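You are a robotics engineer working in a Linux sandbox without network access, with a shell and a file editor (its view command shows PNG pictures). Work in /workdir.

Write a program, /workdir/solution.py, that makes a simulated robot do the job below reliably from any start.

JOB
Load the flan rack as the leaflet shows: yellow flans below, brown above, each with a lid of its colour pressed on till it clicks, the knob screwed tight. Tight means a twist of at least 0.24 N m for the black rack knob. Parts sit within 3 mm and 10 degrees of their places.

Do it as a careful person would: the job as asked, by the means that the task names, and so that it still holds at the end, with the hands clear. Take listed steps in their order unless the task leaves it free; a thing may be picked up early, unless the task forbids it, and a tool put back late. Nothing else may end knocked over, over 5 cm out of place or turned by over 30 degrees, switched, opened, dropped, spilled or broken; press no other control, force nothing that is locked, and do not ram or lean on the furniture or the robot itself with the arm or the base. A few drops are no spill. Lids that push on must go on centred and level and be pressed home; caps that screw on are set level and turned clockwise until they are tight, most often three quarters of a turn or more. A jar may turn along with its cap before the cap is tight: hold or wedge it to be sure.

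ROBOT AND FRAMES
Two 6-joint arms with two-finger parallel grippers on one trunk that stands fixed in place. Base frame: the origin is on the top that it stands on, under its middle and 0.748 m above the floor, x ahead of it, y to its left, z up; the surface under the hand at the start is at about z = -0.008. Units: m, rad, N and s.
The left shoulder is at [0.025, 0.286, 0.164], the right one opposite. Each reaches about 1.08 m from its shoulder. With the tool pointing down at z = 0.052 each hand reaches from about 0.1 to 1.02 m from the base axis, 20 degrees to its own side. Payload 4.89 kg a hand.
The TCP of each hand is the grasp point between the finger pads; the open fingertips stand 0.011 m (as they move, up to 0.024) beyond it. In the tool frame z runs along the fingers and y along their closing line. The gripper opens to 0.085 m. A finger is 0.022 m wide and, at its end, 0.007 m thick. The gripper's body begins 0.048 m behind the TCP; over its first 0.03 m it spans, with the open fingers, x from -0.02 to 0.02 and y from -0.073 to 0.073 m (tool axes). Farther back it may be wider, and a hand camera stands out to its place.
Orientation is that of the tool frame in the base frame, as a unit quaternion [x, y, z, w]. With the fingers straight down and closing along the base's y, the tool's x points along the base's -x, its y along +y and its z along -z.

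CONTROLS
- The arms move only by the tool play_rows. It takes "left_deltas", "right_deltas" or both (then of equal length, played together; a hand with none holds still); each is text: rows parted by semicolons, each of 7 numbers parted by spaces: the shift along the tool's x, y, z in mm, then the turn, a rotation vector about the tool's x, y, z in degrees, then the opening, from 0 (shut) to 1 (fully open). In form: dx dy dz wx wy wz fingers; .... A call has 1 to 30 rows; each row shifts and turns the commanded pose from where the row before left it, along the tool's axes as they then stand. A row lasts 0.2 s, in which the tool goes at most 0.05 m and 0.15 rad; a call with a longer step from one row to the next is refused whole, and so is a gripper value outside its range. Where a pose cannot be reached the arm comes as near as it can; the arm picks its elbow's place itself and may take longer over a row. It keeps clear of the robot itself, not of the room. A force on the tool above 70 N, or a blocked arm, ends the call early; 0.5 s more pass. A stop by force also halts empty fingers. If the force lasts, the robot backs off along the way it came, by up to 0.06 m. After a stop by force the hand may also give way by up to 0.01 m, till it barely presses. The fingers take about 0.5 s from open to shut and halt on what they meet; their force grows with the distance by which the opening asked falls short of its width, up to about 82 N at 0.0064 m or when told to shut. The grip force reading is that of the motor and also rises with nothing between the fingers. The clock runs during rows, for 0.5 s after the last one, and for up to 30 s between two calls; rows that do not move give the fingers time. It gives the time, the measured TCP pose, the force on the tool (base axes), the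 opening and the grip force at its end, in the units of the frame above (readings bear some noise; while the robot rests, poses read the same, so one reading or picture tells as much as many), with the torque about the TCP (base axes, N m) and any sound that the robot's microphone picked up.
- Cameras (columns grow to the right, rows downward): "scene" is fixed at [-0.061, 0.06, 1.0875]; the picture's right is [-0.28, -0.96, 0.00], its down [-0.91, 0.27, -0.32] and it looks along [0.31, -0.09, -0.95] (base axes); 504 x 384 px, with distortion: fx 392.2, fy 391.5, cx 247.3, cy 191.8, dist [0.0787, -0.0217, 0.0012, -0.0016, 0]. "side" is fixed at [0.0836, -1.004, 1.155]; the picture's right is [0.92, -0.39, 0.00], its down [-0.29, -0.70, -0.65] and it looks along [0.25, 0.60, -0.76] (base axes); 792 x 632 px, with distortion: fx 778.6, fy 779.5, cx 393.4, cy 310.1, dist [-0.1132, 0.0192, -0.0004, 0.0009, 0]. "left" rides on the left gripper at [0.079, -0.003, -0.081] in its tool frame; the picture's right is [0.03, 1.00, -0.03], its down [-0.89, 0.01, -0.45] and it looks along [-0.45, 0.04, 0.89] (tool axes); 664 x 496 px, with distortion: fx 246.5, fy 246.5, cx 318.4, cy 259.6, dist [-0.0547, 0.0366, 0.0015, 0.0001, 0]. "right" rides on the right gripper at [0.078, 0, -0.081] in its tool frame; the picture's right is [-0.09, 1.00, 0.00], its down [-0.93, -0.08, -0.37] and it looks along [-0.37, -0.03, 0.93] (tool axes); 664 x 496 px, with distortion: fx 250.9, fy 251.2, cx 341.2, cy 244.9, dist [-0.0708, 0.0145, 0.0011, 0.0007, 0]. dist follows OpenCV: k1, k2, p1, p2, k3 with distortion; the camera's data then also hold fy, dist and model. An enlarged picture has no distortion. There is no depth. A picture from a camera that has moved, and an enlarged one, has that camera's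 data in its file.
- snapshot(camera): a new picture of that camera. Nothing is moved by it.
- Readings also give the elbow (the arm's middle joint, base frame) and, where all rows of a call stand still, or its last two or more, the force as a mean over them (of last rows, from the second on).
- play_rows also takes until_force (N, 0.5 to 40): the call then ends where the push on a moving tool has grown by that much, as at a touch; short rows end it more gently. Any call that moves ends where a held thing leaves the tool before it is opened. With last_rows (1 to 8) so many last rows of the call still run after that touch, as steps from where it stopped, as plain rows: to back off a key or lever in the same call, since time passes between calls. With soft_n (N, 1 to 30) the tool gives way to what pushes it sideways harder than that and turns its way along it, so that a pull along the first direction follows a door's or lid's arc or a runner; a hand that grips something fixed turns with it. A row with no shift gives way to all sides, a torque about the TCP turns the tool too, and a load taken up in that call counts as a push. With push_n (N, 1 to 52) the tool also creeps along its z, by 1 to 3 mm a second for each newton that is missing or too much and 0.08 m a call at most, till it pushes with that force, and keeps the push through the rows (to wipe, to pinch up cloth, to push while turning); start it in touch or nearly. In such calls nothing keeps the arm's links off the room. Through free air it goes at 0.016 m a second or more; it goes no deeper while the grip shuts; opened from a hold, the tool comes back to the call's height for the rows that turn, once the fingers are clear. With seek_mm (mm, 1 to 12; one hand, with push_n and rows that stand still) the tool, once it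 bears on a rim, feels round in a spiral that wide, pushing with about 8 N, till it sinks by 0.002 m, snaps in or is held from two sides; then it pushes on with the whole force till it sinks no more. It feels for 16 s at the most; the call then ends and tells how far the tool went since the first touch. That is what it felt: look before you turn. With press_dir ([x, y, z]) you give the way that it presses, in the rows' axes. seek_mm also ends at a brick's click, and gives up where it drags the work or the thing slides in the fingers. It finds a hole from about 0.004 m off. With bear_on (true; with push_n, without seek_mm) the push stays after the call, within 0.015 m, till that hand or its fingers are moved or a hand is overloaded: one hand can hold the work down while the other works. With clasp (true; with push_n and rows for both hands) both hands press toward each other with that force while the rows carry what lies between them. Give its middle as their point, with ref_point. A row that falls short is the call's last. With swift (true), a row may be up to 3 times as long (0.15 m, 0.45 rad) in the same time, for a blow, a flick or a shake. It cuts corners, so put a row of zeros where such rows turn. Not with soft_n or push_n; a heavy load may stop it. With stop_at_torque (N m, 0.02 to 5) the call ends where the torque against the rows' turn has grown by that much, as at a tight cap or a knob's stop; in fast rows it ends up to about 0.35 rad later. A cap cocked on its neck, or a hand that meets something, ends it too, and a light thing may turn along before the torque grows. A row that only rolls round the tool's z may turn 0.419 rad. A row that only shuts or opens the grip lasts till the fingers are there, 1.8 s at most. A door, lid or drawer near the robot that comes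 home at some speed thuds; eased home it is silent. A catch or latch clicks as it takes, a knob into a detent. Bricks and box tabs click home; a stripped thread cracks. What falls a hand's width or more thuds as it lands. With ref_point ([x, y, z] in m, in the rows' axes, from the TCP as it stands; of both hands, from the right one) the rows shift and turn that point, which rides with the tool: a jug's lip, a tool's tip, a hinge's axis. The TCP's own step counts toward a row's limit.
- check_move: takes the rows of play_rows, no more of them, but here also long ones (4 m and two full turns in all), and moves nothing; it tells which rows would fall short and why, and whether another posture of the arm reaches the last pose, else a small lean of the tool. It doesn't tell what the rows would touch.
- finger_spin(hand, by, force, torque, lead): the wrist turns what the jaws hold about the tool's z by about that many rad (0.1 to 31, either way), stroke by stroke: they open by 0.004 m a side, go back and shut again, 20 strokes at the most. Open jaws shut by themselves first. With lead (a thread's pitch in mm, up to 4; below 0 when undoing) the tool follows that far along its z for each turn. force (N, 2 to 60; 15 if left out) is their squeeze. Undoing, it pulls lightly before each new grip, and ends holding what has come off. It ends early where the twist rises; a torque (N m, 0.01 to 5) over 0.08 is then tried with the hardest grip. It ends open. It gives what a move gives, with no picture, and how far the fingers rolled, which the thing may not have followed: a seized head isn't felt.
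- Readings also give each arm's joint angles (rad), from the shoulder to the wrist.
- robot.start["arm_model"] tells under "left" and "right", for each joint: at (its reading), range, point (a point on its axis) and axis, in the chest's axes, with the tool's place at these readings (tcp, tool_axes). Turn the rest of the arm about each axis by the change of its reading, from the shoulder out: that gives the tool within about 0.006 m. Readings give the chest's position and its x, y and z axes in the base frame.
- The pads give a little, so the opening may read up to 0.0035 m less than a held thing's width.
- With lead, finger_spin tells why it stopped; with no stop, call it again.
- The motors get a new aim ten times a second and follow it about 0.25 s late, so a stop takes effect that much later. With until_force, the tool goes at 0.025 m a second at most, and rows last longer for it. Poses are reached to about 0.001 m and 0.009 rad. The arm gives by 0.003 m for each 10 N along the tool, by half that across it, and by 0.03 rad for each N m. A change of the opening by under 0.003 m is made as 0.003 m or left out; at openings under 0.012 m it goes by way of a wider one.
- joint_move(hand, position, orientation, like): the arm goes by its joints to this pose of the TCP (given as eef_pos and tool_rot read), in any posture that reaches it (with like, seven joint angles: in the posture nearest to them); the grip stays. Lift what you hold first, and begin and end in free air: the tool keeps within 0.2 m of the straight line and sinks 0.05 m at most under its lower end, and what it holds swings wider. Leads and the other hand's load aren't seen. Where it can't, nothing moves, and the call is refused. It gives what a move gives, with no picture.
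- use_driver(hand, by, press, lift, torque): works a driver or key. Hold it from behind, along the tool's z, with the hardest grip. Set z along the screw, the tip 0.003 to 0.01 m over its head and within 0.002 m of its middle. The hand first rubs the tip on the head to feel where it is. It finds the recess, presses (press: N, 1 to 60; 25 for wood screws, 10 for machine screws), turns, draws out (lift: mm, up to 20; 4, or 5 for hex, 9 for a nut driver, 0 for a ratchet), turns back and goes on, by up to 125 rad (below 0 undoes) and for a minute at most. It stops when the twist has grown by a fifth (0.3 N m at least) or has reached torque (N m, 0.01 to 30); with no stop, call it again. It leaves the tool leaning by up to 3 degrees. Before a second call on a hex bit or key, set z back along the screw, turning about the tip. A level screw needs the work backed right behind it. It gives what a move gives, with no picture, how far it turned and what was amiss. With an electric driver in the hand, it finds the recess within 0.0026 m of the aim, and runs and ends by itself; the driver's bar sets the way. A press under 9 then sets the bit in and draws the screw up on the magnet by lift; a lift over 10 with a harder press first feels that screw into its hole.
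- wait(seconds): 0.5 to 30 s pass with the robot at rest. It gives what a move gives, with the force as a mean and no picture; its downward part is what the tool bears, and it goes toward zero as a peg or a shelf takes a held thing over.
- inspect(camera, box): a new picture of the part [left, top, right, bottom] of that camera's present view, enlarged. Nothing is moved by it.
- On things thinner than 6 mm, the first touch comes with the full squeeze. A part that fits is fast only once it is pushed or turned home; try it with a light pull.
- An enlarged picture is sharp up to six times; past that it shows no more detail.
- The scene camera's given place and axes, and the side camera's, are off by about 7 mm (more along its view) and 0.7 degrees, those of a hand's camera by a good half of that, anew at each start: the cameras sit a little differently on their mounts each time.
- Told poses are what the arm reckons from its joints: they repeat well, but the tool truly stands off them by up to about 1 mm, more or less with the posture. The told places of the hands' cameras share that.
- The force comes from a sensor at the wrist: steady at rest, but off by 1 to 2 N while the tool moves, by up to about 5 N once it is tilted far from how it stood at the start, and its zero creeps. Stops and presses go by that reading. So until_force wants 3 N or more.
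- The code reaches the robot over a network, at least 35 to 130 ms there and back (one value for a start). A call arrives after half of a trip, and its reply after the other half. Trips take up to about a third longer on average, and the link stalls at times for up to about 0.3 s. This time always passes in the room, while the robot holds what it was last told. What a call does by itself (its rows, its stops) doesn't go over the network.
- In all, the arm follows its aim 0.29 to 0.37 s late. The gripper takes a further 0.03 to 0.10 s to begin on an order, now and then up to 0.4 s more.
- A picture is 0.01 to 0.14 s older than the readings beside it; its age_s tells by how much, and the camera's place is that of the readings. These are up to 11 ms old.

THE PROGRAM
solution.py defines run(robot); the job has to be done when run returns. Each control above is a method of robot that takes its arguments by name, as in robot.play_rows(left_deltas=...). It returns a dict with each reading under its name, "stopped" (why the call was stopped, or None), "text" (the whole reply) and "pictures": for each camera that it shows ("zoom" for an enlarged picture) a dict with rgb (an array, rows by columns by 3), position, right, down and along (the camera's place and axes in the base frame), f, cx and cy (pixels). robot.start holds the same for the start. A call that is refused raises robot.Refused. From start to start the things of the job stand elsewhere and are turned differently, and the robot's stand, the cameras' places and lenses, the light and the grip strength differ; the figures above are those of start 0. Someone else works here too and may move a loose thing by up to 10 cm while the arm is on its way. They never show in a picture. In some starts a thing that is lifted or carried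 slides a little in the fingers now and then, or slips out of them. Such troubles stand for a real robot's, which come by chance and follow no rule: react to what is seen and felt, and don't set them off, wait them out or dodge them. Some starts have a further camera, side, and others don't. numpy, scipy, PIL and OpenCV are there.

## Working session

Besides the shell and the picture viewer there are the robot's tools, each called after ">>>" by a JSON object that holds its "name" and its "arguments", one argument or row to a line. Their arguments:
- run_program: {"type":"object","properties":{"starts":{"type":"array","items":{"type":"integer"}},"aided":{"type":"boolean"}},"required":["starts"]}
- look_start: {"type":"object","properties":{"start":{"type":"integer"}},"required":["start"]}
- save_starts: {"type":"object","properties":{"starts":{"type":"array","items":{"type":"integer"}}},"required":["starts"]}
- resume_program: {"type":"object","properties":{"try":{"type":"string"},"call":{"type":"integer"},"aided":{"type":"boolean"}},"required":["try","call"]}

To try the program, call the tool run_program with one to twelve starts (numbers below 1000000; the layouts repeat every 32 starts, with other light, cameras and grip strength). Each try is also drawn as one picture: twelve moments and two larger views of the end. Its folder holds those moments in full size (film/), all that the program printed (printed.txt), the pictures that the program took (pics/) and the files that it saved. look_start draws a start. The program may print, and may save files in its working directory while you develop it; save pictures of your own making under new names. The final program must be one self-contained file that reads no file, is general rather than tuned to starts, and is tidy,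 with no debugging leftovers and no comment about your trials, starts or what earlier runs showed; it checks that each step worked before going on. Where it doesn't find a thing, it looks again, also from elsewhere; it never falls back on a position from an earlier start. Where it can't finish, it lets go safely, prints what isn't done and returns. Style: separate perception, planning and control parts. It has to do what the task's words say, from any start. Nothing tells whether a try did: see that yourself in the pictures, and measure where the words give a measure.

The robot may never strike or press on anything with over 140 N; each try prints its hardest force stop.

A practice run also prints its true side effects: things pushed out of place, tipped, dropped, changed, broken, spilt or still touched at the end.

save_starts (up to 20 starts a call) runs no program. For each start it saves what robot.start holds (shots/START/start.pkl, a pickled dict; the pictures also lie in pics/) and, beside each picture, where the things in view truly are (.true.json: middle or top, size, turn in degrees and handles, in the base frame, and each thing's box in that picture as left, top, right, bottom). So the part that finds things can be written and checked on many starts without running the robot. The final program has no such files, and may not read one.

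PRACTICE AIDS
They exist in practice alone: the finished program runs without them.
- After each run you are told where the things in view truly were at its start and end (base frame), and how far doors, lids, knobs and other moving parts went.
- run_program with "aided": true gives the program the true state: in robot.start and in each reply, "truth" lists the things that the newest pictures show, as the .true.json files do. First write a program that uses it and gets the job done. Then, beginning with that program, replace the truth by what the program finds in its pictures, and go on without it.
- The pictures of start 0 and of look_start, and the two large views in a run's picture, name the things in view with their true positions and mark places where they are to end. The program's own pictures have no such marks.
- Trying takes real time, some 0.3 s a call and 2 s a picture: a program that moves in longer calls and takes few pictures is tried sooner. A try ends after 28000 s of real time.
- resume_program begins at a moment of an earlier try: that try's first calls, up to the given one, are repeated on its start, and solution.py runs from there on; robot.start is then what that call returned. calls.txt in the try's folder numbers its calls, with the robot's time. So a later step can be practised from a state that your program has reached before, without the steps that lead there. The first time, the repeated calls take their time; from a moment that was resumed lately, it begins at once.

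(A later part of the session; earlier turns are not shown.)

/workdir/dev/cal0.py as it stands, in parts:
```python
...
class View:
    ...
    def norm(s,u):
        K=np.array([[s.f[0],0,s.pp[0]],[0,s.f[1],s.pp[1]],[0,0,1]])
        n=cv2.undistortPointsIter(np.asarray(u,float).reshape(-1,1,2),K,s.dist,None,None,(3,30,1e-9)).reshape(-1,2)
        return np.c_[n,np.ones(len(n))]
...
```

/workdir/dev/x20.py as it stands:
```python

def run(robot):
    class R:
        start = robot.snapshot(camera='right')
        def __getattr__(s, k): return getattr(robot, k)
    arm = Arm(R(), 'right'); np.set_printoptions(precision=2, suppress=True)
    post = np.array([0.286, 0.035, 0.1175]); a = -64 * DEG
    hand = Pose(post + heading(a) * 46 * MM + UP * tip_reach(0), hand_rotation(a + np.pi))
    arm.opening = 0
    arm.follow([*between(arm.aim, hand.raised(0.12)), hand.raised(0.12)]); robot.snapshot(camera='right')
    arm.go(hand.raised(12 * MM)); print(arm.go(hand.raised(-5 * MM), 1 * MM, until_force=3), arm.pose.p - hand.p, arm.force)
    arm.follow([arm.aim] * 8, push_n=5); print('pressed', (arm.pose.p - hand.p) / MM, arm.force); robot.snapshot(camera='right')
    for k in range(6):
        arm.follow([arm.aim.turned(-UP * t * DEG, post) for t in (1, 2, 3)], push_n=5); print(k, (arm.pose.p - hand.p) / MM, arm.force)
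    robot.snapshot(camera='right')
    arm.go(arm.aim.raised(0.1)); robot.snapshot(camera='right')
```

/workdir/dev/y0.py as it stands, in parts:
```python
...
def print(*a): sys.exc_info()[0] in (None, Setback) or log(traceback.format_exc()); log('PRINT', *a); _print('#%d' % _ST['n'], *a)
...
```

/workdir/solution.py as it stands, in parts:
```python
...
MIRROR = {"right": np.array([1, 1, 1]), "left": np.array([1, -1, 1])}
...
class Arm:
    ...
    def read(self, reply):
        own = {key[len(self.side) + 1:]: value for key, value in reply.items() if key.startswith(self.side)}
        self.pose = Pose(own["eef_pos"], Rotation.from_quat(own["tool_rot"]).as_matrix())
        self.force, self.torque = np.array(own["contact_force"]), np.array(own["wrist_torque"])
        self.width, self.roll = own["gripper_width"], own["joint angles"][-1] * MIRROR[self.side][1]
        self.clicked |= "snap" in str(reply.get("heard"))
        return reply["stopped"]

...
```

```bash
cd /workdir && python - <<'E'
s=open('dev/x20.py').read()
s=s.replace("start = robot.snapshot(camera='right')","start = {**robot.start, 'pictures': robot.snapshot(camera='right')['pictures']}")
open('dev/x20.py','w').write(s)
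E
cat src/*.py dev/x20.py > solution.py; tail -5 runs/042_start2026/calls.txt; grep -n -i "guard" src/a_geometry.py src/b_perception.py
```

```text
427 866.6 s play_rows
428 866.9 s check_move
429 871.4 s play_rows
430 871.5 s check_move
431 875.5 s play_rows
src/a_geometry.py:1:"""Loads the flan rack: two tiers of lidded flans, the spoked guard and the knob."""
src/a_geometry.py:199:GUARD_HEIGHT, KNOB_HEIGHT = 17.3, 28.5
src/a_geometry.py:234:    "guard": Shape([circle(49.6, 2.8), circle(40.4, 2.8), circle(12.0, GUARD_HEIGHT, spacing=1.0),
src/a_geometry.py:235:                    circle(4.35, GUARD_HEIGHT, spacing=0.5)] + spoke_edges(),
src/a_geometry.py:236:                   [(0, 0, 12, 0, GUARD_HEIGHT), (0, 0, 50, 0, 3)], 60 * DEG),
src/b_perception.py:384:    PARTS = {"guard": 1, "tier": 2, "flan": 6, "lid": 6, "knob": 1}
src/b_perception.py:389:    SEARCHES = [(["guard"], 0, 1.8), (["tier"], 0, 1.8), (["flan", "lid"], 5, 1.8), (["knob"], 0, 1.4)]
src/b_perception.py:391:    LEAST_IN_SEAT = {"guard": 0.3, "tier": 0.45, "flan": 0.33, "lid": 0.5, "knob": 0.33}
src/b_perception.py:392:    PLAIN_ON_TABLE = {"guard": 0.55, "tier": 0.52, "flan": 0.58, "lid": 0.46, "knob": 0.65}
src/b_perception.py:451:            seats = [self.foot.pose @ Pose.upright(UP * height * size, 30 * DEG * (kind == "guard"))]
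```

>>> {"name": "resume_program", "arguments": {
  "try": "042_start2026",
  "call": 431
}}

```text
start 2026: the program ran to its end; ended at 897 s after 16 calls; force stops 0; side effects: none; picture: runs/046_start2026/film.png
truly, at the start (base frame, m): rack foot middle [0.285, 0.033, 0.071], turned -94.0 degrees; three-cup tier middle [0.531, 0.269, 0.025], turned -86.0 degrees; three-cup tier middle [0.485, -0.31, 0.025], turned -139.0 degrees; egg flan middle [0.287, 0.281, 0.025], turned 134.0 degrees; egg flan middle [0.241, 0.186, 0.025], turned -97.0 degrees; egg flan middle [0.304, 0.337, 0.025], turned -91.0 degrees; coffee flan middle [0.364, 0.175, 0.025], turned -95.0 degrees; coffee flan middle [0.377, 0.235, 0.025], turned 1.0 degrees; coffee flan middle [0.375, 0.312, 0.025], turned 133.0 degrees; spoked lid guard middle [0.443, 0.049, 0.007], turned -97.0 degrees; yellow flan lid middle [0.178, -0.295, 0.01], turned -63.0 degrees; yellow flan lid middle [0.207, -0.211, 0.01], turned 144.0 degrees; yellow flan lid middle [0.201, -0.128, 0.01], turned -117.0 degrees; brown flan lid middle [0.276, -0.263, 0.01], turned -89.0 degrees; brown flan lid middle [0.242, -0.346, 0.01], turned -101.0 degrees; brown flan lid middle [0.307, -0.131, 0.014], turned -112.0 degrees
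truly, at the end (base frame, m): rack foot middle [0.285, 0.035, 0.071], turned -96.0 degrees; three-cup tier middle [0.296, 0.034, 0.036], turned -94.0 degrees; three-cup tier middle [0.296, 0.033, 0.089], turned -96.0 degrees; egg flan middle [0.262, -0.002, 0.034], turned 132.0 degrees; egg flan middle [0.329, 0.032, 0.034], turned -10.0 degrees; egg flan middle [0.266, 0.073, 0.034], turned 26.0 degrees; coffee flan middle [0.259, 0.0, 0.086], turned -96.0 degrees; coffee flan middle [0.267, 0.074, 0.086], turned -83.0 degrees; coffee flan middle [0.328, 0.029, 0.086], turned 128.0 degrees; spoked lid guard middle [0.286, 0.034, 0.123], turned -77.0 degrees; yellow flan lid middle [0.329, 0.032, 0.052], turned -65.0 degrees; yellow flan lid middle [0.266, 0.073, 0.052], turned -138.0 degrees; yellow flan lid middle [0.262, -0.002, 0.052], turned 157.0 degrees; brown flan lid middle [0.328, 0.029, 0.105], turned -93.0 degrees; brown flan lid middle [0.259, 0.0, 0.105], turned -109.0 degrees; brown flan lid middle [0.267, 0.074, 0.105], turned -154.0 degrees
stopped in row 15 (right hand): the force on the tool changed by as much as was asked; the commanded pose now lies on the row's line, as far along as the tool got [0. 0. 0.] [-0.6 -0.5  1.4]
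pressed [0.03 0.34 0.47] [-0.9 -1.1  3.8]
0 [-1.77 -0.66  0.27] [0.8 0.6 5.8]
1 [-4.37 -1.46  0.57] [ 1.8 -0.1  3.2]
2 [-6.67 -2.36  0.37] [ 2.4 -0.1  5. ]
3 [-8.47 -2.86  0.57] [ 1.8 -0.8  4.5]
4 [-10.67  -3.46   0.37] [2.4 0.6 4.7]
5 [-12.77  -4.06   0.37] [ 2.4 -2.4  5.3]
```

```bash
cd /workdir && awk '$1>=345 && $1<=431' runs/042_start2026/calls.txt | tr '\n' ';' ; cat runs/042_start2026/printed.txt; sed -n 195,262p src/a_geometry.py; sed -n 436,600p src/b_perception.py
```

```text
345 600.9 s play_rows;346 603.2 s play_rows;347 606.3 s play_rows;348 607.6 s play_rows;349 608.7 s check_move;350 611.8 s play_rows;351 611.9 s snapshot;352 612.0 s inspect;353 613.6 s play_rows;354 617.1 s play_rows;355 617.2 s inspect;356 618.8 s play_rows;357 620.1 s play_rows;358 620.3 s check_move;359 624.0 s play_rows;360 624.0 s inspect;361 628.3 s play_rows;362 631.8 s play_rows;363 631.8 s inspect;364 633.6 s play_rows;365 634.8 s play_rows;366 635.9 s play_rows;367 637.2 s play_rows;368 637.2 s inspect;369 638.5 s check_move;370 642.7 s play_rows;371 643.0 s check_move;372 647.7 s play_rows;373 647.8 s snapshot;374 647.9 s inspect;375 649.1 s play_rows;376 652.6 s play_rows;377 652.7 s inspect;378 653.9 s play_rows;379 655.2 s play_rows;380 655.4 s check_move;381 658.9 s play_rows;382 659.0 s inspect;383 663.0 s play_rows;384 665.3 s play_rows;385 670.4 s play_rows;386 672.0 s play_rows;387 673.5 s play_rows;388 674.6 s play_rows;389 676.0 s play_rows;390 676.1 s inspect;391 676.8 s check_move;392 681.5 s play_rows;393 683.9 s play_rows;394 744.3 s finger_spin;395 745.5 s play_rows;396 745.6 s inspect;397 746.2 s check_move;398 751.3 s play_rows;399 753.7 s play_rows;400 821.1 s finger_spin;401 822.4 s play_rows;402 822.5 s inspect;403 823.5 s check_move;404 827.8 s play_rows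;405 827.9 s check_move;406 832.6 s play_rows;407 836.2 s play_rows;408 838.2 s play_rows;409 841.3 s play_rows;410 841.4 s check_move;411 845.1 s play_rows;412 847.7 s play_rows;413 848.8 s play_rows;414 850.1 s play_rows;415 851.3 s play_rows;416 852.6 s play_rows;417 853.9 s play_rows;418 855.1 s play_rows;419 856.4 s play_rows;420 857.7 s play_rows;421 859.0 s play_rows;422 860.2 s play_rows;423 861.7 s play_rows;424 862.8 s play_rows;425 864.1 s play_rows;426 865.1 s play_rows;427 866.6 s play_rows;428 866.9 s check_move;429 871.4 s play_rows;430 871.5 s check_move;431 875.5 s play_rows;The rack is loaded and the knob is tight.
CUP_CIRCLE = 44.4
FOOT_TOP, TIER_SEAT, POST_SHOULDER, THREAD_START, POST_TOP = 11.3, 11.55, 113.7, 145.0, 148.6
CUP_FLOOR, CUP_RIM, TIER_HEIGHT = 3.9, 12.6, 54.0
FLAN_HEIGHT, LID_HEIGHT, LID_OVERLAP = 41.4, 11.5, 7.5
GUARD_HEIGHT, KNOB_HEIGHT = 17.3, 28.5
TRAY_FLOOR, TRAY_RIM = 6.0, 12.5
CUPS = heading(THIRDS) * CUP_CIRCLE


def post_edges():
    """The three-sided post, a flat toward each cup, and the end of its stud."""
    edges = [circle(2.9, POST_TOP - 0.3)]
    for out in heading(THIRDS):
        a, b = (out * 4.65 + np.cross(UP, out) * k * 6.8 for k in (-1, 1))
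        edges.append(line(a + UP * POST_SHOULDER, b + UP * POST_SHOULDER, out + UP * 0.3, 0.7))
        edges += [line(c + UP * (FOOT_TOP + 4), c + UP * POST_SHOULDER, out, 4.0) for c in (a, b)]
    return edges


def spoke_edges():
    return [line(out * 15 + side + UP * 3, out * 39 + side + UP * 3)
            for out in heading(np.arange(6) * 60 * DEG) for side in (np.cross(UP, out) * k * 2.5 for k in (-1, 1))]


SHAPES = {
    "foot": Shape([circle(66.2, FOOT_TOP), circle(67.3, 4.9, NEAR_SIDE)], [(0, 0, 67, 5.3, FOOT_TOP)]),
    "post": Shape(post_edges(), [(0, 0, 7, FOOT_TOP, POST_SHOULDER), (0, 0, 3.8, POST_SHOULDER, POST_TOP)],
                  120 * DEG),
    "tier": Shape([circle(12.0, TIER_HEIGHT - 0.4, spacing=1.0)]
                  + [edge for at in CUPS for edge in (
                      circle(7.6, CUP_FLOOR, at=at, spacing=1.0), circle(21.8, CUP_FLOOR, FAR_SIDE, at),
                      circle(25.55, CUP_RIM, at=at), circle(26.45, CUP_RIM - 0.9, at=at))],
                  [(0, 0, 12, 0, TIER_HEIGHT)] + [(x, y, 26.4, 0, CUP_RIM) for x, y, _ in CUPS], 120 * DEG),
    "flan": Shape([circle(24.2, FLAN_HEIGHT, spacing=1.0), circle(24.7, FLAN_HEIGHT - 0.3, FAR_SIDE),
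                   circle(23.9, FLAN_HEIGHT - 3.9, FAR_SIDE, spacing=1.0), circle(20.7, 0.5, NEAR_SIDE, spacing=1.5)],
                  [(0, 0, 21, 0, 16), (0, 0, 23, 16, 32), (0, 0, 25, 32, FLAN_HEIGHT)]),
    "lid": Shape([circle(27.0, LID_HEIGHT - 1, FAR_SIDE, spacing=1.0), circle(27.15, 0.5, NEAR_SIDE, spacing=1.0),
                  circle(22.9, LID_HEIGHT), circle(22.1, LID_HEIGHT - 1.5, FAR_SIDE)],
                 [(0, 0, 27.7, 0, LID_HEIGHT)]),
    "guard": Shape([circle(49.6, 2.8), circle(40.4, 2.8), circle(12.0, GUARD_HEIGHT, spacing=1.0),
                    circle(4.35, GUARD_HEIGHT, spacing=0.5)] + spoke_edges(),
                   [(0, 0, 12, 0, GUARD_HEIGHT), (0, 0, 50, 0, 3)], 60 * DEG),
    "knob": Shape([circle(16.45, KNOB_HEIGHT - 1.4, FAR_SIDE, spacing=1.0), circle(16.5, 17, NEAR_SIDE, spacing=1.0),
                   circle(11.0, 0.2, NEAR_SIDE)],
                  [(0, 0, 11, 0, 17), (0, 0, 16.9, 17, KNOB_HEIGHT)]),
    "tray": Shape(rectangle(290, 192, TRAY_RIM, 15), period=np.pi),
    "basket": Shape(rectangle(262, 177, 52, 30), period=np.pi),
    "leaflet": Shape([line((0, -210, 0), (0, 210, 0), spacing=4),
                      *(line((0, y, 0), (114, y, 200), spacing=4) for y in (-210, 210))], period=np.pi),
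}

# The round parts, which may get overturned: their walls (radius and height of the lower and the upper end),
# the further edges on their undersides and tops, and the leans in degrees at which they may come to rest.
ROUND_PARTS = {
    "flan": ([(20.7, 0.3, 24.6, FLAN_HEIGHT - 0.3)], [], [circle(23.9, FLAN_HEIGHT - 3.9, FAR_SIDE)], (85, 180)),
    "lid": ([(27.2, 0.2, 27.1, LID_HEIGHT - 1)], [circle(25.2, 0), circle(25.2, LID_OVERLAP, FAR_SIDE)],
            [circle(22.9, LID_HEIGHT)], (180,)),
    "knob": ([(11.0, 0.2, 11.0, 16.4), (16.6, 17, 16.6, KNOB_HEIGHT - 1)], [], [], (80, 180)),
}


def outline(kind, eye):
    """The shape of a round part as it shows from any side; the eye is given in its frame, in mm."""
    walls, underside, top, _ = ROUND_PARTS[kind]
    edges = [*underside] if eye[2] < 0 else [*top] if eye[2] > walls[-1][3] else []
    for r0, z0, r1, z1 in walls:
        edges += [circle(r0, z0, ALL_ROUND if eye[2] < z0 else NEAR_SIDE),
                  circle(r1, z1, ALL_ROUND if eye[2] > z1 else NEAR_SIDE)]
            seats = [seat for seat in self.open_seats(thing.kind) if 1.5 * MM < seat.gap(thing.pose)[0] < 7 * MM]
            return np.array([pose.p[2] for pose in (thing.pose, *seats)])
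        if len(self.trays) == 2 and abs(self.inside_rim(point)) > 20 * MM:
            return self.ground(point)[2:]
        return self.table + np.array([0, TRAY_FLOOR, TRAY_RIM - 0.7]) * MM

    def open_seats(self, kind):
        """The poses on the rack that wait for a part of this kind."""
        tiers, size = self.on_rack("tier"), self.scale * MM
        if kind == "flan":
            seats = [tier.pose @ Pose(cup * size) for tier in tiers[-1:] for cup in CUPS + UP * CUP_FLOOR]
        elif kind == "lid":
            seats = [flan.pose.raised((FLAN_HEIGHT - LID_OVERLAP) * size) for flan in self.on_rack("flan")]
        else:
            height = THREAD_START if kind == "knob" else TIER_SEAT + len(tiers) * TIER_HEIGHT
            seats = [self.foot.pose @ Pose.upright(UP * height * size, 30 * DEG * (kind == "guard"))]
        return [seat for seat in seats if all(seat.gap(thing.pose)[0] > 0.02 for thing in self.on_rack(kind))]

    def adopt(self, thing):
        """Counts a loose thing to the rack if it sits in an open seat; the knob may be any way down its thread."""
        for seat in self.open_seats(thing.kind):
            off = seat.inverse() @ thing.pose
            twist = wrap(off.yaw, thing.shape.period) if thing.shape.period else 0.0
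            if (np.hypot(*off.p[:2]) < 3.5 * MM and off.lean < 7 * DEG and abs(twist) < 7 * DEG
                    and (-12 if thing.kind == "knob" else -5) * MM < off.p[2] < 5 * MM):
                play = off.p * {"flan": (1, 1, 0), "lid": (1, 1, 0), "knob": UP}.get(thing.kind, 0)
                thing.pose = seat @ Pose.upright(play, off.yaw)
                self.loose.remove(thing)
                self.rack.append(thing)
                return True
        return False

    # ---- keeping up with things from close by

    def match(self, thing, views, others):
        thing = replace(thing, scale=self.scale)
        if thing.overturned:
            return locate_freely(thing, views, others)
        return locate(thing, self.levels(thing), views, others)

    def follow(self, thing, view, earlier=()):
        """Updates the thing's pose from a new view, and from earlier ones too if it has not moved since."""
        others = self.besides(thing)
        found = self.match(thing, [view], others)
        if thing.kind in ("lid", "knob") and found.score < 0.75:
            flipped = self.match(found.flipped(), [view], others)
            if flipped.score > max(found.score + 0.05, 0.55):
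                found = flipped
        if found.score < self.LEAST_SCORE + (0.14 if np.linalg.norm(found.centre - thing.centre) > 10 * MM else 0):
            raise Setback(f"the {thing} is not where it was")
        if earlier and found.pose.lean > DEG and found.pose.near(thing.pose, 4 * MM, 5 * DEG):
            found, = fit([found], [*earlier, view], slack(2, 2, 3, 2, 0.005), others, 1 * MM)
        thing.pose, thing.scale = found.pose, found.scale

    def follow_rack(self, views, others=()):
        moved = fit(self.rack, views, slack(2, 0, 0, 2 if self.on_rack("tier") else 0.3), others, 2.5 * MM)
        if moved[0].score < 0.27:
            raise Setback("the rack is not where it was")
        self.move_rack(moved[0].pose)

    def rack_at(self, pose):
        foot = self.foot.pose
        return [thing.at(thing.pose.turned(UP * (pose.yaw - foot.yaw), foot.p).shifted(pose.p - foot.p))
                for thing in self.rack]

    def move_rack(self, pose):
        for thing, moved in zip(self.rack, self.rack_at(pose)):
            thing.pose = moved.pose

    def follow_flan(self, flan, view, others):
        """Finds where a flan sits within the play of its cup."""
        flan.pose = fit([flan], [view], slack(0.7, 0), [*self.besides(flan), *others], 1.5 * MM)[0].pose

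    def knob_on_thread(self, views):
        """The knob where it matches best along its thread; as it has play there, views from two sides are needed."""
        heights = (THREAD_START - np.arange(0, 12, 2)) * self.scale * MM
        guesses = [Thing("knob", self.foot.pose.raised(height), self.scale) for height in heights]
        return best(fit([guess], views, slack(1, 1.5, scale=0.005), blur=1.5 * MM)[0] for guess in guesses)

    def follow_knob(self, knob, views):
        found = self.knob_on_thread(views)
        if found.score < self.LEAST_SCORE:
            self.rack.remove(knob)
            raise Setback("the knob is not on its thread")
        knob.pose = found.pose

    def check_around(self, point, view):
        """Makes sure that the loose parts in plain sight round a point have stayed in their places."""
        for thing in self.loose:
            others = self.besides(thing)
            if np.linalg.norm(thing.pose.p - point) < 0.2 and view.sees(thing.surface(), None, others).mean() > 0.8:
                if fit([thing], [view], slack(2, 2, 3, 2), others)[0].score < 0.3:
                    raise Setback(f"the {thing} is not where it was")

    # ---- finding everything anew

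    def find_rack(self, views):
        """Finds the rack roughly, from views of the whole table."""
        if not self.on_rack("tier"):
            guess = scan(views, "foot", self.middle, self.HALF_SIZE, 2 * MM)
            foot, = fit(guess, views, slack(4, 0, scale=0.03), blur=3 * MM)
            self.rack = [foot, replace(foot, kind="post")]
        else:
            freedom = slack(3, 0, 0, 5)
            foot = fit(self.rack, views, freedom, blur=3 * MM)[0]
            if foot.score < self.LEAST_SCORE + 0.1:
                places = scan(views, "foot", foot.pose.p, 0.2, 2 * MM, self.scale, 2)
                poses = [Pose.upright(place.pose.p, yaw * DEG) for place, yaw in product(places, range(0, 360, 12))]
                foot = best([foot, *(fit(self.rack_at(pose), views, freedom, blur=3 * MM)[0] for pose in poses)])
        if foot.score < self.LEAST_SCORE:
            raise Setback("the rack is not in sight")
        self.move_rack(foot.pose)

    def measure_rack(self, views):
        """Finds the rack exactly; while it is bare, which way the post's flats face and the size of the set.

        The flats are so narrow that what is left of the camera's offset has to be taken out on the way.
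        """
        if self.on_rack("tier"):
            self.follow_rack(views)
            self.drop_unseated(views)
            return
        freedom = slack(1.5, 0.5, 0, 20, 0.01)
        for _ in range(3):
            trials = [fit(self.rack_at(Pose.upright(self.foot.pose.p, yaw)), views, freedom, blur=1 * MM)
                      for yaw in np.arange(0, 120, 20) * DEG]
            self.rack = fit(max(trials, key=lambda things: things[0].score), views, freedom, blur=0.5 * MM)
            offsets = [(self.foot.pose.p - fit(self.rack, [view], slack(1, 1), blur=1 * MM)[0].pose.p) @ view.camera.R
                       for view in views]
            for view in views:
                view.camera = view.camera @ Pose(np.mean(offsets, 0))
        self.move_rack(self.foot.pose.levelled(self.table))

    def drop_unseated(self, views):
        """No longer counts open flans to the rack that have been knocked out of their cups."""
        for flan, seat in product(self.on_rack("flan"), self.open_seats("lid")):
            if (np.linalg.norm(seat.p - flan.top) < 0.02
                    and fit([flan], views, slack(1, 1), self.besides(flan))[0].score < self.LEAST_IN_SEAT["flan"]):
                self.rack.remove(flan)

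    def find_fixtures(self, views):
        """Finds the leaflet's stand, which tells where the walls are, the basket with its heap, and the trays."""
        leaflet, = scan(views, "leaflet", self.middle + [0.17, 0, 0], (0.2, 0.45), 4 * MM)
        front = Pose.upright(leaflet.pose.p, wrap(leaflet.pose.yaw, np.pi))
        stand = best(fit([leaflet.at(front @ Pose([0, y * MM, 0]))], views, slack(8, 0, 0, 2), blur=3 * MM)[0]
                     for y in (-16, 0, 16)).pose
        basket, = scan(views, "basket", stand.outward([-0.115, 0.505, 0]), (0.24, 0.2), 4 * MM)
        trays = [tray for tray in scan(views, "tray", self.middle, self.HALF_SIZE, 4 * MM, count=3)
                 if tray.score > 0.3 and tray.pose.gap(basket.pose)[0] > 0.12]
        self.trays = [rim_outline(views, tray) for tray in trays[:2]]
        points = [rim_points(*tray, [(0, TRAY_RIM), (4, TRAY_RIM), (7, TRAY_FLOOR + 1)]) for tray in self.trays]
        points.append(rim_points(*rim_outline(views, basket), [(3, 35), (0, 56), (25, 75), (50, 90), (75, 90)]))
        face = [line((0.57 * z, -216, z), (0.57 * z, 216, z), spacing=15) for z in range(0, 275, 15)]
        sides = [line((0.57 * z, y, z), (160, y, z), spacing=8) for z in range(0, 275, 8) for y in (-216, 216)]
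        wall_box = [line((125, -400, z), (125, 30, z), spacing=15) for z in range(580, 750, 20)]
        self.fixtures = np.vstack([*points, stand.outward(np.vstack(face + sides + wall_box)[:, :3] * MM)])
        self.walls = [stand @ Pose.upright(place, facing * DEG) for place, facing in self.WALLS]

    def missing(self, kind):
        return self.PARTS[kind] - sum(thing.kind == kind for thing in self.besides())

    def doubtful(self, kind):
        """The loose parts of a kind that were not plainly seen, the weakest last."""
        things = [thing for thing in self.loose if thing.kind == kind and thing.score < self.PLAIN_ON_TABLE[kind]]
        return sorted(things, key=lambda thing: -thing.score)
```

```bash
cd /workdir && cat > dev/x21.py <<'E'

def run(robot):
    np.set_printoptions(precision=4, suppress=True)
    side = min(MIRROR, key=lambda s: np.linalg.norm(np.array(robot.start[s + '_eef_pos'][:2]) - [0.286, 0.035]))
    print(side, robot.start[side + '_eef_pos'])
    def show():
        r = robot.snapshot(camera='scene')
        for t in r.get('truth', []):
            s = str(t)
            if 'guard' in s or 'knob' in s or 'rack foot' in s: print('   ', s[:260])
    show()
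    for k in range(14):
        r = robot.finger_spin(hand=side, by=3, force=15, torque=0.05, lead=1.25)
        print(k, r['stopped'], r[side + '_eef_pos'], r[side + '_contact_force'], r[side + '_wrist_torque'], r['text'][-300:] if r['stopped'] else '')
        show()
        if r['stopped']: break
E
cat src/*.py dev/x21.py > solution.py
```

```text
(no output)
```

>>> {"name": "resume_program", "arguments": {
  "try": "042_start2026",
  "call": 399,
  "aided": true
}}

```text
start 2026: the program ran to its end; ended at 830 s after 9 calls; force stops 0; side effects: none; picture: runs/047_start2026/film.png
truly, at the start (base frame, m): rack foot middle [0.285, 0.033, 0.071], turned -94.0 degrees; three-cup tier middle [0.531, 0.269, 0.025], turned -86.0 degrees; three-cup tier middle [0.485, -0.31, 0.025], turned -139.0 degrees; egg flan middle [0.287, 0.281, 0.025], turned 134.0 degrees; egg flan middle [0.241, 0.186, 0.025], turned -97.0 degrees; egg flan middle [0.304, 0.337, 0.025], turned -91.0 degrees; coffee flan middle [0.364, 0.175, 0.025], turned -95.0 degrees; coffee flan middle [0.377, 0.235, 0.025], turned 1.0 degrees; coffee flan middle [0.375, 0.312, 0.025], turned 133.0 degrees; spoked lid guard middle [0.443, 0.049, 0.007], turned -97.0 degrees; yellow flan lid middle [0.178, -0.295, 0.01], turned -63.0 degrees; yellow flan lid middle [0.207, -0.211, 0.01], turned 144.0 degrees; yellow flan lid middle [0.201, -0.128, 0.01], turned -117.0 degrees; brown flan lid middle [0.276, -0.263, 0.01], turned -89.0 degrees; brown flan lid middle [0.242, -0.346, 0.01], turned -101.0 degrees; brown flan lid middle [0.307, -0.131, 0.014], turned -112.0 degrees
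truly, at the end (base frame, m): rack foot middle [0.287, 0.035, 0.071], turned -94.0 degrees; three-cup tier middle [0.297, 0.035, 0.036], turned -92.0 degrees; three-cup tier middle [0.297, 0.034, 0.089], turned -94.0 degrees; egg flan middle [0.264, -0.002, 0.034], turned 133.0 degrees; egg flan middle [0.33, 0.034, 0.034], turned -9.0 degrees; egg flan middle [0.266, 0.073, 0.034], turned 28.0 degrees; coffee flan middle [0.262, -0.001, 0.086], turned -94.0 degrees; coffee flan middle [0.268, 0.074, 0.086], turned -81.0 degrees; coffee flan middle [0.33, 0.032, 0.086], turned 130.0 degrees; spoked lid guard middle [0.287, 0.035, 0.124], turned -95.0 degrees; yellow flan lid middle [0.33, 0.034, 0.052], turned -63.0 degrees; yellow flan lid middle [0.266, 0.073, 0.052], turned -137.0 degrees; yellow flan lid middle [0.264, -0.002, 0.052], turned 159.0 degrees; brown flan lid middle [0.33, 0.032, 0.105], turned -91.0 degrees; brown flan lid middle [0.262, -0.001, 0.105], turned -107.0 degrees; brown flan lid middle [0.268, 0.074, 0.105], turned -153.0 degrees
left [0.2861, 0.0345, 0.1695]
    {'name': 'rack foot', 'centre': [0.286, 0.035, 0.071], 'size': [0.132, 0.132, 0.145], 'yaw': -94.0, 'tilt': 0, 'foot_top_z': [-0.001, 0.143]}
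    {'name': 'spoked lid guard', 'centre': [0.286, 0.035, 0.124], 'size': [0.098, 0.098, 0.017], 'yaw': -94.0, 'tilt': 0, 'foot_top_z': [0.115, 0.132]}
0 None [0.2864, 0.0345, 0.1696] [-0.6, 0.2, -0.3] [-0.02, -0.09, 0.0] 
    {'name': 'rack foot', 'centre': [0.286, 0.035, 0.071], 'size': [0.132, 0.132, 0.145], 'yaw': -94.0, 'tilt': 0, 'foot_top_z': [-0.001, 0.143]}
    {'name': 'spoked lid guard', 'centre': [0.287, 0.035, 0.124], 'size': [0.098, 0.098, 0.017], 'yaw': -94.0, 'tilt': 0, 'foot_top_z': [0.115, 0.132]}
1 None [0.2866, 0.0351, 0.1698] [-0.3, -0.2, -0.4] [0.01, -0.04, -0.01] 
    {'name': 'rack foot', 'centre': [0.286, 0.035, 0.071], 'size': [0.132, 0.132, 0.145], 'yaw': -94.0, 'tilt': 0, 'foot_top_z': [-0.001, 0.143]}
    {'name': 'spoked lid guard', 'centre': [0.286, 0.035, 0.124], 'size': [0.098, 0.098, 0.017], 'yaw': -94.0, 'tilt': 0, 'foot_top_z': [0.115, 0.132]}
2 None [0.2867, 0.035, 0.1694] [-0.5, -0.2, -0.4] [0.02, -0.08, 0.0] 
    {'name': 'rack foot', 'centre': [0.287, 0.035, 0.071], 'size': [0.132, 0.132, 0.145], 'yaw': -94.0, 'tilt': 0, 'foot_top_z': [-0.001, 0.143]}
    {'name': 'spoked lid guard', 'centre': [0.287, 0.035, 0.124], 'size': [0.098, 0.098, 0.017], 'yaw': -95.0, 'tilt': 0, 'foot_top_z': [0.115, 0.132]}
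3 the twist at the wrist rose to the torque asked for [0.2866, 0.0352, 0.1697] [-0.5, 0.0, -0.2] [-0.01, -0.06, -0.01] ht_joint angles: [-0.316, -0.517, 0.0, 2.117, 1.602, 1.571, -0.316]
right_elbow: [-0.1379, -0.348, 0.5331]
chest position: [-0.0, -0.0, 0.164]
chest axes: [[1.0, 0.0, 0.0], [0.0, 1.0, 0.0], [0.0, 0.0, 1.0]]
fingers rolled: 0.262
strokes: 2
stopped: the twist at the wrist rose to the torque asked for
    {'name': 'rack foot', 'centre': [0.287, 0.035, 0.071], 'size': [0.132, 0.132, 0.145], 'yaw': -94.0, 'tilt': 0, 'foot_top_z': [-0.001, 0.143]}
    {'name': 'spoked lid guard', 'centre': [0.287, 0.035, 0.124], 'size': [0.098, 0.098, 0.017], 'yaw': -95.0, 'tilt': 0, 'foot_top_z': [0.115, 0.132]}
```

```bash
cd /workdir && grep -n "^def \|^class \|    def " src/b_perception.py | head -80; sed -n '/^def locate(/,/^def locate_held/p' src/b_perception.py; sed -n '/^def fit(/,/^def /p' src/b_perception.py; cat dev/t82.py; sed -n 1,22p src/a_geometry.py; sed -n '/^def tip_reach/,/^def corners/p' src/a_geometry.py; cat dev/y0.py
```

```text
6:def sample(image, pixels):
13:class View:
16:    def __init__(self, picture, mount_error=Pose(), hand=None, opening=FULL_OPENING):
28:    def remounted(self, mount_error):
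31:    def project(self, points):
43:    def clear(self):
56:    def sees(self, points, owner=None, others=()):
64:def hidden_by(thing, points, eye, own):
79:def ground_grid(centre, half, step):
85:def track_marks(views, centre):
108:def calibrate(views, centre):
115:    def intersect(x):
123:    def residuals(x):
136:def edge_directions(views, grid, step, contrast=0.04):
152:def scan(views, kind, centre, half, step, scale=1.0, count=1):
182:def silhouette(thing, eye):
193:def sweep(views, thing, lean, centre, half):
216:def changed_places(views, earlier_views, grid):
228:def edge_hits(view, thing, others, reach):
257:def slack(across, up, lean=0.0, yaw=0.0, scale=0.0):
262:def fit(things, views, freedom, others=(), blur=2.0 * MM):
298:def steep_views(views, thing):
302:def best(things):
306:def locate(thing, levels, views, others):
325:def locate_freely(thing, views, others):
332:def locate_held(thing, view, others):
341:def colour_of(thing, views):
356:def rim_outline(views, guess):
362:    def side(yaw, k):
375:def rim_points(pose, half, rings):
381:class Scene:
394:    def __init__(self):
400:    def middle(self):
404:    def foot(self):
408:    def post(self):
412:    def scale(self):
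415:    def besides(self, *things):
418:    def on_rack(self, kind, colour=None):
421:    def from_post(self, point):
424:    def inside_rim(self, point):
428:    def ground(self, point):
432:    def levels(self, thing):
442:    def open_seats(self, kind):
454:    def adopt(self, thing):
470:    def match(self, thing, views, others):
476:    def follow(self, thing, view, earlier=()):
490:    def follow_rack(self, views, others=()):
496:    def rack_at(self, pose):
501:    def move_rack(self, pose):
505:    def follow_flan(self, flan, view, others):
509:    def knob_on_thread(self, views):
515:    def follow_knob(self, knob, views):
522:    def check_around(self, point, view):
532:    def find_rack(self, views):
549:    def measure_rack(self, views):
569:    def drop_unseated(self, views):
576:    def find_fixtures(self, views):
594:    def missing(self, kind):
597:    def doubtful(self, kind):
602:    def is_sought(self, kind):
605:    def narrow_search(self, views):
613:    def is_likely(self, point):
616:    def find_parts(self, views):
630:    def is_vacant(self, point, ignored=()):
637:    def examine(self, guess, views):
648:    def find_in_seats(self, views, kind, colour):
657:    def find_astray(self, views, kind, colour):
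659:        def is_free(thing):
676:    def take_in(self, thing):
683:    def find_overturned(self, views, kind):
685:        def is_free(thing):
def locate(thing, levels, views, others):
    """The thing as found near its last known pose: flat at one of the levels, unless it clearly leans."""
    guesses = []
    for level in levels:
        guess = thing.at(thing.pose.levelled(level))
        match, = scan(views, thing.kind, guess.pose.p, thing.radius + 10 * MM, 1 * MM, thing.scale)
        twist = wrap(match.pose.yaw - guess.pose.yaw, thing.shape.period) if thing.shape.period else 0.0
        guesses += [guess, thing.at(Pose.upright(match.pose.p, guess.pose.yaw + twist))]
    flat = best(fit([guess], views, slack(1.5, 1, 0, 3), others, 1.5 * MM)[0] for guess in guesses)
    leaning = best(fit([guess], views, slack(4, 4, 8, 3), others, 3 * MM)[0] for guess in (thing, flat))
    rise = min(levels - flat.pose.p[2], key=abs)
    on_rim = flat.pose.p[2] + rise > levels.min() + (TRAY_FLOOR + 1) * MM
    if leaning.pose.lean > 3.5 * DEG and leaning.score > flat.score + (0.01 if on_rim else 0.1):
        return leaning
    sight = np.mean([unit(view.camera.p - flat.top) for view in views], 0)
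    flat = flat.at(flat.pose.shifted(sight / sight[2] * rise))
    return fit([flat], views, slack(1.5, 0, 0, 3, 0.01), others, 1 * MM)[0]


def locate_freely(thing, views, others):
    """The thing as found near its last known pose, whichever way up it lies."""
    guesses = [thing.at(thing.pose.shifted(by * 5 * MM)) for by in (0, UP, *heading(THIRDS))]
    found = best(fit([guess], views, slack(4, 3, 8, 8), others, 3 * MM)[0] for guess in guesses)
    return fit([found], views, slack(2, 2, 4, 4), others, 1.5 * MM)[0]


def locate_held(thing, view, others):
def fit(things, views, freedom, others=(), blur=2.0 * MM):
    """Moves things, as one body about the first one's origin, until their edges match the pictures.

    The columns of freedom are the ways it may move. The score tells how much of the edges is found.
    """
    strayed, score = np.zeros(freedom.shape[1]), 0.0
    for width in np.geomspace(blur, 0.25 * MM, 5):
        origin = things[0].pose.p
        hits = []
        for view, thing in product(views, things):
            hit = edge_hits(view, thing, [t for t in (*things, *others) if t is not thing], 2.5 * width + 0.5 * MM)
            if hit:
                lever, motion = thing.pose.p - origin, hit[0]
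                motion[:, 3:] += np.column_stack([np.cross(lever, motion[:, :3]), motion[:, :3] @ lever])
                hits.append((motion @ freedom, *hit[1:]))
        if not hits:
            break
        step = np.zeros_like(strayed)
        for _ in range(8):
            stiffness, pull, found = np.eye(len(step)), -strayed, []
            for motion, offsets, strength, pixel in hits:
                spread = max(width, 0.8 * pixel)
                match = strength * np.exp(-0.5 * ((offsets - (motion @ step)[:, None]) / spread) ** 2)
                total = match.sum(1)
                weight = 0.1 / (total + 0.2) / spread ** 2
                stiffness = stiffness + motion.T @ (motion * (total * weight)[:, None])
                pull = pull + motion.T @ ((match * offsets).sum(1) * weight)
                found.append(match.max(1))
            step = np.linalg.solve(stiffness, pull)
        strayed, change, score = strayed + step, freedom @ step, np.concatenate(found).mean()
        shift, twist, growth = change[:3], change[3:6], change[6]
        things = [replace(t, pose=t.pose.shifted((t.pose.p - origin) * growth).turned(twist, origin).shifted(shift),
                          scale=t.scale * (1 + growth)) for t in things]
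    return [replace(t, score=score) for t in things]


def steep_views(views, thing):
from cp import *
def pic(f):
    j=json.load(open(f[:-4]+'.json')); j['rgb']=cv2.imread(f)[:,:,::-1]; return j
run='042_start2018'; P=callpics(run); ks=sorted(P); cal={}
for side,kk in (('right',ks[:5]),('left',ks[5:10])): cal[side]=calibrate([View(pic(P[k])) for k in kk],np.array([.33,-.14,0])*MIRROR[side])
sc=Scene(); sc.table=-3.5*MM; f=Thing('foot',Pose.upright([.268,-.108,sc.table],-33*DEG),1.024); sc.rack=[f,replace(f,kind='post')]
for kind,col,n in LEAFLET[:-1]:
    for seat in sc.open_seats(kind): sc.rack.append(Thing(kind,seat,sc.scale,col))
def show(tag,V):
    sc.follow_rack(V); t=sc.knob_on_thread(V); print(tag,'%.2f'%t.score,(t.pose.p-sc.on_rack('guard')[0].top)/MM)
R=lambda *k:[View(pic(P[i]),cal['right'][0]) for i in k]
show('no knob',R(360)); show('no knob',R(360,375)); show('395',R(395))
k0=[k for k in ks if k>395]; V=[View(pic(P[k]),cal['left'][0]) for k in k0[10:16] if 'zoom' in P[k]]; show('survey',V)
sc.find_in_seats(V,'knob',''); print([str(t) for t in sc.rack[-2:]],sc.loose)
"""Loads the flan rack: two tiers of lidded flans, the spoked guard and the knob."""

from contextlib import suppress
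from dataclasses import dataclass, replace
from functools import cached_property
from itertools import islice, permutations, product

import cv2
import numpy as np
from numpy.lib.stride_tricks import sliding_window_view
from scipy.ndimage import gaussian_filter1d
from scipy.optimize import least_squares
from scipy.spatial.transform import Rotation

MM = 1e-3
DEG = np.pi / 180
UP = np.array([0.0, 0.0, 1.0])
THIRDS = np.array([0, 120, 240]) * DEG

# Places are given for the right arm; the left arm mirrors them.
MIRROR = {"right": np.array([1, 1, 1]), "left": np.array([1, -1, 1])}
SHOULDER = np.array([0.06, -0.42, 0.164])
def tip_reach(opening):
    """How far the fingertips stand beyond the TCP."""
    return np.sqrt((57.15 * MM) ** 2 - (opening / 2 - 5 * MM) ** 2) - 32.4 * MM


def hand_boxes(opening, closing_to=None):
    """Low and high corners of boxes round the hand, in the tool frame: fingers, body, camera."""
    y, tip = opening / 2 / MM, tip_reach(opening) / MM
    closed = opening if closing_to is None else closing_to
    finger = [((-11, closed / 2 / MM, tip - 38), (11, y + 7, tip_reach(closed) / MM)),
              ((-11, y, tip - 46), (11, y + 14, tip - 6)),
              ((-20, y + 1, -85), (20, min(y + 36, 73), tip - 39))]
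    mirrored = [((a[0], -b[1], a[2]), (b[0], -a[1], b[2])) for a, b in finger]
    body = [((-20, -73, -102), (20, 73, -48)), ((-38, -38, -200), (38, 38, -102)),
            ((-56, -19, -124), (-31, 19, -84)),
            ((38, -8, -130), (70, 8, -106)), ((60, -20, -118), (98, 20, -80))]
    return np.array(finger + mirrored + body) * MM


def corners(boxes):

# dev: logging round the real job
import sys
_print = print
def print(*a): sys.exc_info()[0] in (None, Setback) or log(traceback.format_exc()); log('PRINT', *a); _print('#%d' % _ST['n'], *a)
def _attach(views, things):
    for v in views:
        if hasattr(v, 'index'): _PICS[v.index]['things'] += [pack(t) for t in things]
_locate = locate
def locate(thing, levels, views, others):
    f = _locate(thing, levels, views, others); _attach(views[-1:], [f])
    log('    locate', thing, ps(f.pose), 'moved', (f.pose.p - thing.pose.p) / MM, 'dyaw %.1f' % (wrap(f.pose.yaw - thing.pose.yaw) / DEG), 'score %.2f' % f.score, 'sc %.3f' % f.scale); return f
_locate_held = locate_held
def locate_held(thing, view, others):
    f = _locate_held(thing, view, others); _attach([view], [f])
    log('    held', thing, 'moved', (f.top - thing.top) @ view.hand.R / MM, 'turn', turn_vector(f.pose.R @ thing.pose.R.T) @ view.hand.R / DEG, 'score %.2f' % f.score); return f
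def ts(t): return '%s c(%.1f %.1f %.1f) az%.0f l%.0f b%.1f s%.2f' % (t, *t.centre / MM, bearing(t.pose.R[:, 2]) / DEG, t.pose.lean / DEG, t.bottom / MM, t.score)
_locate_freely = locate_freely
def locate_freely(thing, views, others):
    f = _locate_freely(thing, views, others)
    if f.score > .5 or thing.pose.lean < 2.3: _attach(views[-1:], [f])
    log('    overturned', ts(f), 'moved', (f.centre - thing.centre) / MM); return f
def _after(cls, name, note):
    old = getattr(cls, name)
    def new(s, *a, **k):
        r = old(s, *a, **k); note(s, r, *a, **k); return r
    setattr(cls, name, new)
def _before(cls, name, note):
    old = getattr(cls, name)
    def new(s, *a, **k):
        note(s, *a, **k); return old(s, *a, **k)
    setattr(cls, name, new)
def _stock(s, r, views):
    log('  STOCK table %.1f scale %.3f trays %d wall %s' % (s.table / MM, s.scale, len(s.trays), ps(s.walls[0])))
    for t in s.besides(): log('     ', 'R' if t in s.rack else ' ', t, ps(t.pose), '%.2f' % t.score)
    _attach(views, s.besides())
_after(Scene, 'find_parts', _stock)
_after(View, 'remounted', lambda s, r, e: setattr(r, 'index', s.index))
_after(Scene, 'measure_rack', lambda s, r, v: (log('  POST', ps(s.foot.pose), '%.3f %.2f' % (s.scale, s.foot.score)), _attach(v, s.rack)))
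_fit = fit
def fit(things, views, *a, **k):
    r = _fit(things, views, *a, **k); _ST['score'] = r[0].score; return r
_after(Scene, 'follow_rack', lambda s, r, v, o=(): (log('    rack', ps(s.foot.pose), '%.2f' % _ST['score']), _attach(v, s.rack)))
_before(Job, 'pick', lambda s, arm, t: log('== PICK', t, arm.side, ps(t.pose), 'cpu %.0f' % time.process_time()))
_after(Planner, 'grasping', lambda s, g, side, t, now: log('    grasp', t, side, *([hs(g.hand), 'op %.0f cl %.1f cost %.1f' % (g.opening / MM, g.clearance / MM, g.cost)] if g else [None])))
_after(Job, 'line_up', lambda s, g, arm: log('    place', hs(g.hand), 'op %.0f cl %.1f' % (g.opening / MM, g.clearance / MM), 'seat', ps(g.hand @ arm.load.pose), 'held', arm.load.pose.p / MM))
_after(Job, 'lower', lambda s, h, arm, place: log('    lowered to %.1f' % (h / MM)))
_after(Scene, 'follow_knob', lambda s, r, k, v: log('    knob over guard %.1f' % ((k.pose.p[2] - s.on_rack('guard')[0].top[2]) / MM)))
_before(Scene, 'follow_flan', lambda s, f, v, o: _ST.update(was=f.pose.p))
_after(Scene, 'follow_flan', lambda s, r, f, v, o: log('    flan moved', (f.pose.p - _ST['was']) / MM, '%.2f' % _ST['score']))
_after(Scene, 'find_rack', lambda s, r, v: log('  RACK', ps(s.foot.pose), '%.2f' % _ST['score']))
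_after(Planner, 'holding', lambda s, g, side, now: log('    hold', side, *([hs(g.hand), 'cl %.1f cost %.1f' % (g.clearance / MM, g.cost)] if g else [None])))
_after(Job, 'turn_knob', lambda s, r, arm, angle, step, **k: k or log('    twist %.2f' % arm.torque[2]))
_after(Job, 'twist_knob', lambda s, r, *a: log('    twist =%.2f' % r))
_after(Scene, 'find_overturned', lambda s, r, v, k: [log('  OVERTURNED', ts(t)) for t in s.loose if t.overturned])
_after(Planner, 'setting_aside', lambda s, g, side, load, now: log('    aside', *([hs(g.hand), ts(load.at(g.hand @ load.pose)), 'cl %.1f' % (g.clearance / MM)] if g else [None]), 'cpu %.0f' % time.process_time()))
_before(Scene, 'take_in', lambda s, t: log('  TAKE IN', ts(t)))
_after(Scene, 'knob_on_thread', lambda s, r, v: log('    on thread', (r.pose.p - s.on_rack('guard')[0].top) / MM, '%.2f' % r.score))
run = spied(run)
```

```bash
cd /workdir && ls runs/044_start2033 runs/044_start2033/film; ls runs/044_start2033/pics | tail -4; cat dev/cp.py; cat dev/ed.py; cat dev/build.py; cat dev/dry.py
```

```text
runs/044_start2033:
calls.txt
film
film.png
pics
printed.txt
solution.py

runs/044_start2033/film:
00_0s.png
01_30s.png
02_73s.png
03_123s.png
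04_166s.png
05_240s.png
06_308s.png
07_451s.png
08_564s.png
09_697s.png
10_1019s.png
11_1108s.png
522_zoom.json
522_zoom.png
525_zoom.json
525_zoom.png
from lib import *
def callpics(run):
    calls=[l.split() for l in open(f'/workdir/runs/{run}/calls.txt')]
    ks=[int(c[0]) for c in calls if c[-1] in('inspect','snapshot')]
    fs=[f for f in sorted(glob.glob(f'/workdir/runs/{run}/pics/*.png')) if not f.split('/')[-1].startswith('000_')]
    assert len(ks)==len(fs),(len(ks),len(fs))
    return dict(zip(ks,fs))
if __name__=='__main__':
    P=callpics(sys.argv[1]); a,b=map(int,sys.argv[2:4])
    ks=[k for k in P if a<=k<=b]; print([(k,P[k][-12:]) for k in ks])
    mont([label(cv2.imread(P[k])[:,:,::-1].copy(),k) for k in ks],int(sys.argv[4]),int(sys.argv[5]))
def sub(f,a,b,n=1):
    s=open(f).read(); assert s.count(a)>=1,(f,a); assert n==0 or s.count(a)==n,(f,a,s.count(a)); open(f,'w').write(s.replace(a,b))
A,B,C,D,J=['/workdir/src/'+n for n in('a_geometry.py','b_perception.py','c_planning.py','d_control.py','e_job.py')]
Y='/workdir/dev/y0.py'; W='/workdir/dev/wrap.py'
import sys,glob
parts=sorted(glob.glob('/workdir/src/*.py'))+(['/workdir/dev/wrap.py']+sys.argv[1:] if sys.argv[1:] else [])
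open('/workdir/solution.py','w').write(''.join(open(p).read() for p in parts))
compile(open('/workdir/solution.py').read(),'solution.py','exec')
from lib import *
import io,contextlib,os
NEAR=os.environ.get('NEAR')
P0=pickle.load(open('/workdir/shots/0/start.pkl','rb'))
class FakeRobot:
    start=P0
    class Refused(Exception): pass
import lib; lib.locate_held=lambda thing,view,others: replace(thing,score=1.0)
for n in ('follow','follow_rack','follow_flan','check_around'): setattr(Scene,n,lambda *a,**k:None)
def _fk(s,knob,view): knob.pose=s.foot.pose.raised((THREAD_START-8)*s.scale*MM)
Scene.follow_knob=_fk
Arm.can_follow=lambda s,p:True
Arm.look=lambda s,*t:1
def _follow(s,path,**o):
    s.aim=s.pose=path[-1]; s.width=s.opening if not s.load else s.width
    if 'push_n' in o: s.clicked=True
    return 'touch' if o.get('until_force')==4 else None
Arm.follow=_follow
def _so(s,o):
    s.opening=o; s.width=o
    for k,h in HANDLING.items():
        if abs(h.width*s.scale*MM-h.squeeze*MM-o)<1e-7: s.width=h.width*s.scale*MM
Arm.set_opening=_so
Arm.spin=lambda s,**o:'x'
class Dry(Job):
    def survey(s):
        for arm in s.arms.values(): s.look_round(arm)
        s.vain_surveys+=1
        s.nviews=len(s.look_at_rack(s.arms['left']))
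    def set_in(s,arm,place,allow): arm.aim=arm.pose=place.hand; return True
    def twist_knob(s,arm,knob,sq): arm.go(arm.aim.raised(40*MM)); return .6
    def set_down(s,arm,at_most=np.inf):
        if arm.load:
            drop=min(arm.load.at(arm.aim@arm.load.pose).bottom-s.scene.table,at_most-4*MM)
            arm.go(arm.aim.raised(-drop)); s.scene.loose.append(arm.release(arm.width+12*MM)); print('  aside',s.scene.loose[-1],ps(s.scene.loose[-1].pose))
def make(s):
    z,fx,walls,trays,rack,loose=pickle.load(open('/workdir/dev/scenes.pkl','rb'))[s]
    sc=Scene(); sc.table,sc.fixtures,sc.walls,sc.trays=z,fx,[Pose(*w) for w in walls],[(Pose(p,R),h) for p,R,h in trays]
    sc.rack,sc.loose=[unpack(t) for t in rack],[unpack(t) for t in loose]
    return sc
def displaced(sc,rng,kind):
    for _ in range(400):
        d=heading(rng.uniform(0,7))*rng.uniform(.06,.10)
        if kind=='foot' and NEAR and (d[0]>-.05): continue
        t=sc.foot if kind=='foot' else sc.loose[rng.integers(len(sc.loose))]
        new=t.at(t.pose.turned(UP*rng.uniform(-1,1),t.pose.p).shifted(d))
        if kind!='foot': new.pose.p=sc.ground(new.pose.p)
        room=Room(sc,'right',*(sc.rack if kind=='foot' else [t]))
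        if room.space_round(new)>2*MM and (kind!='foot' or sc.inside_rim(new.pose.p)<0):
            if kind=='foot': sc.move_rack(new.pose)
            else: t.pose=new.pose
            return t
def dry(sc):
    j=Dry(FakeRobot()); j.scene=sc; j.planner=Planner(sc)
    for a in j.arms.values(): a.aim=a.pose=parking_pose(a.side); a.scale=sc.scale
    out=io.StringIO()
    with contextlib.redirect_stdout(out): j.run()
    return j,out.getvalue()
if __name__=='__main__':
    kind=sys.argv[1]
    for n in map(int,sys.argv[2:]):
        sc=make(n%32); t=displaced(sc,np.random.default_rng(n),kind); t0=time.time()
        if t is None: print(n,'no room'); continue
        p=ps(t.pose); j,o=dry(sc)
        print(n,t,p,len(sc.rack)+len(sc.loose),'views',getattr(j,'nviews',None),'%.0fs'%(time.time()-t0),'OK' if o.startswith('The rack') else ' | '.join(l[:75] for l in dict.fromkeys(o.splitlines())),flush=True)
```

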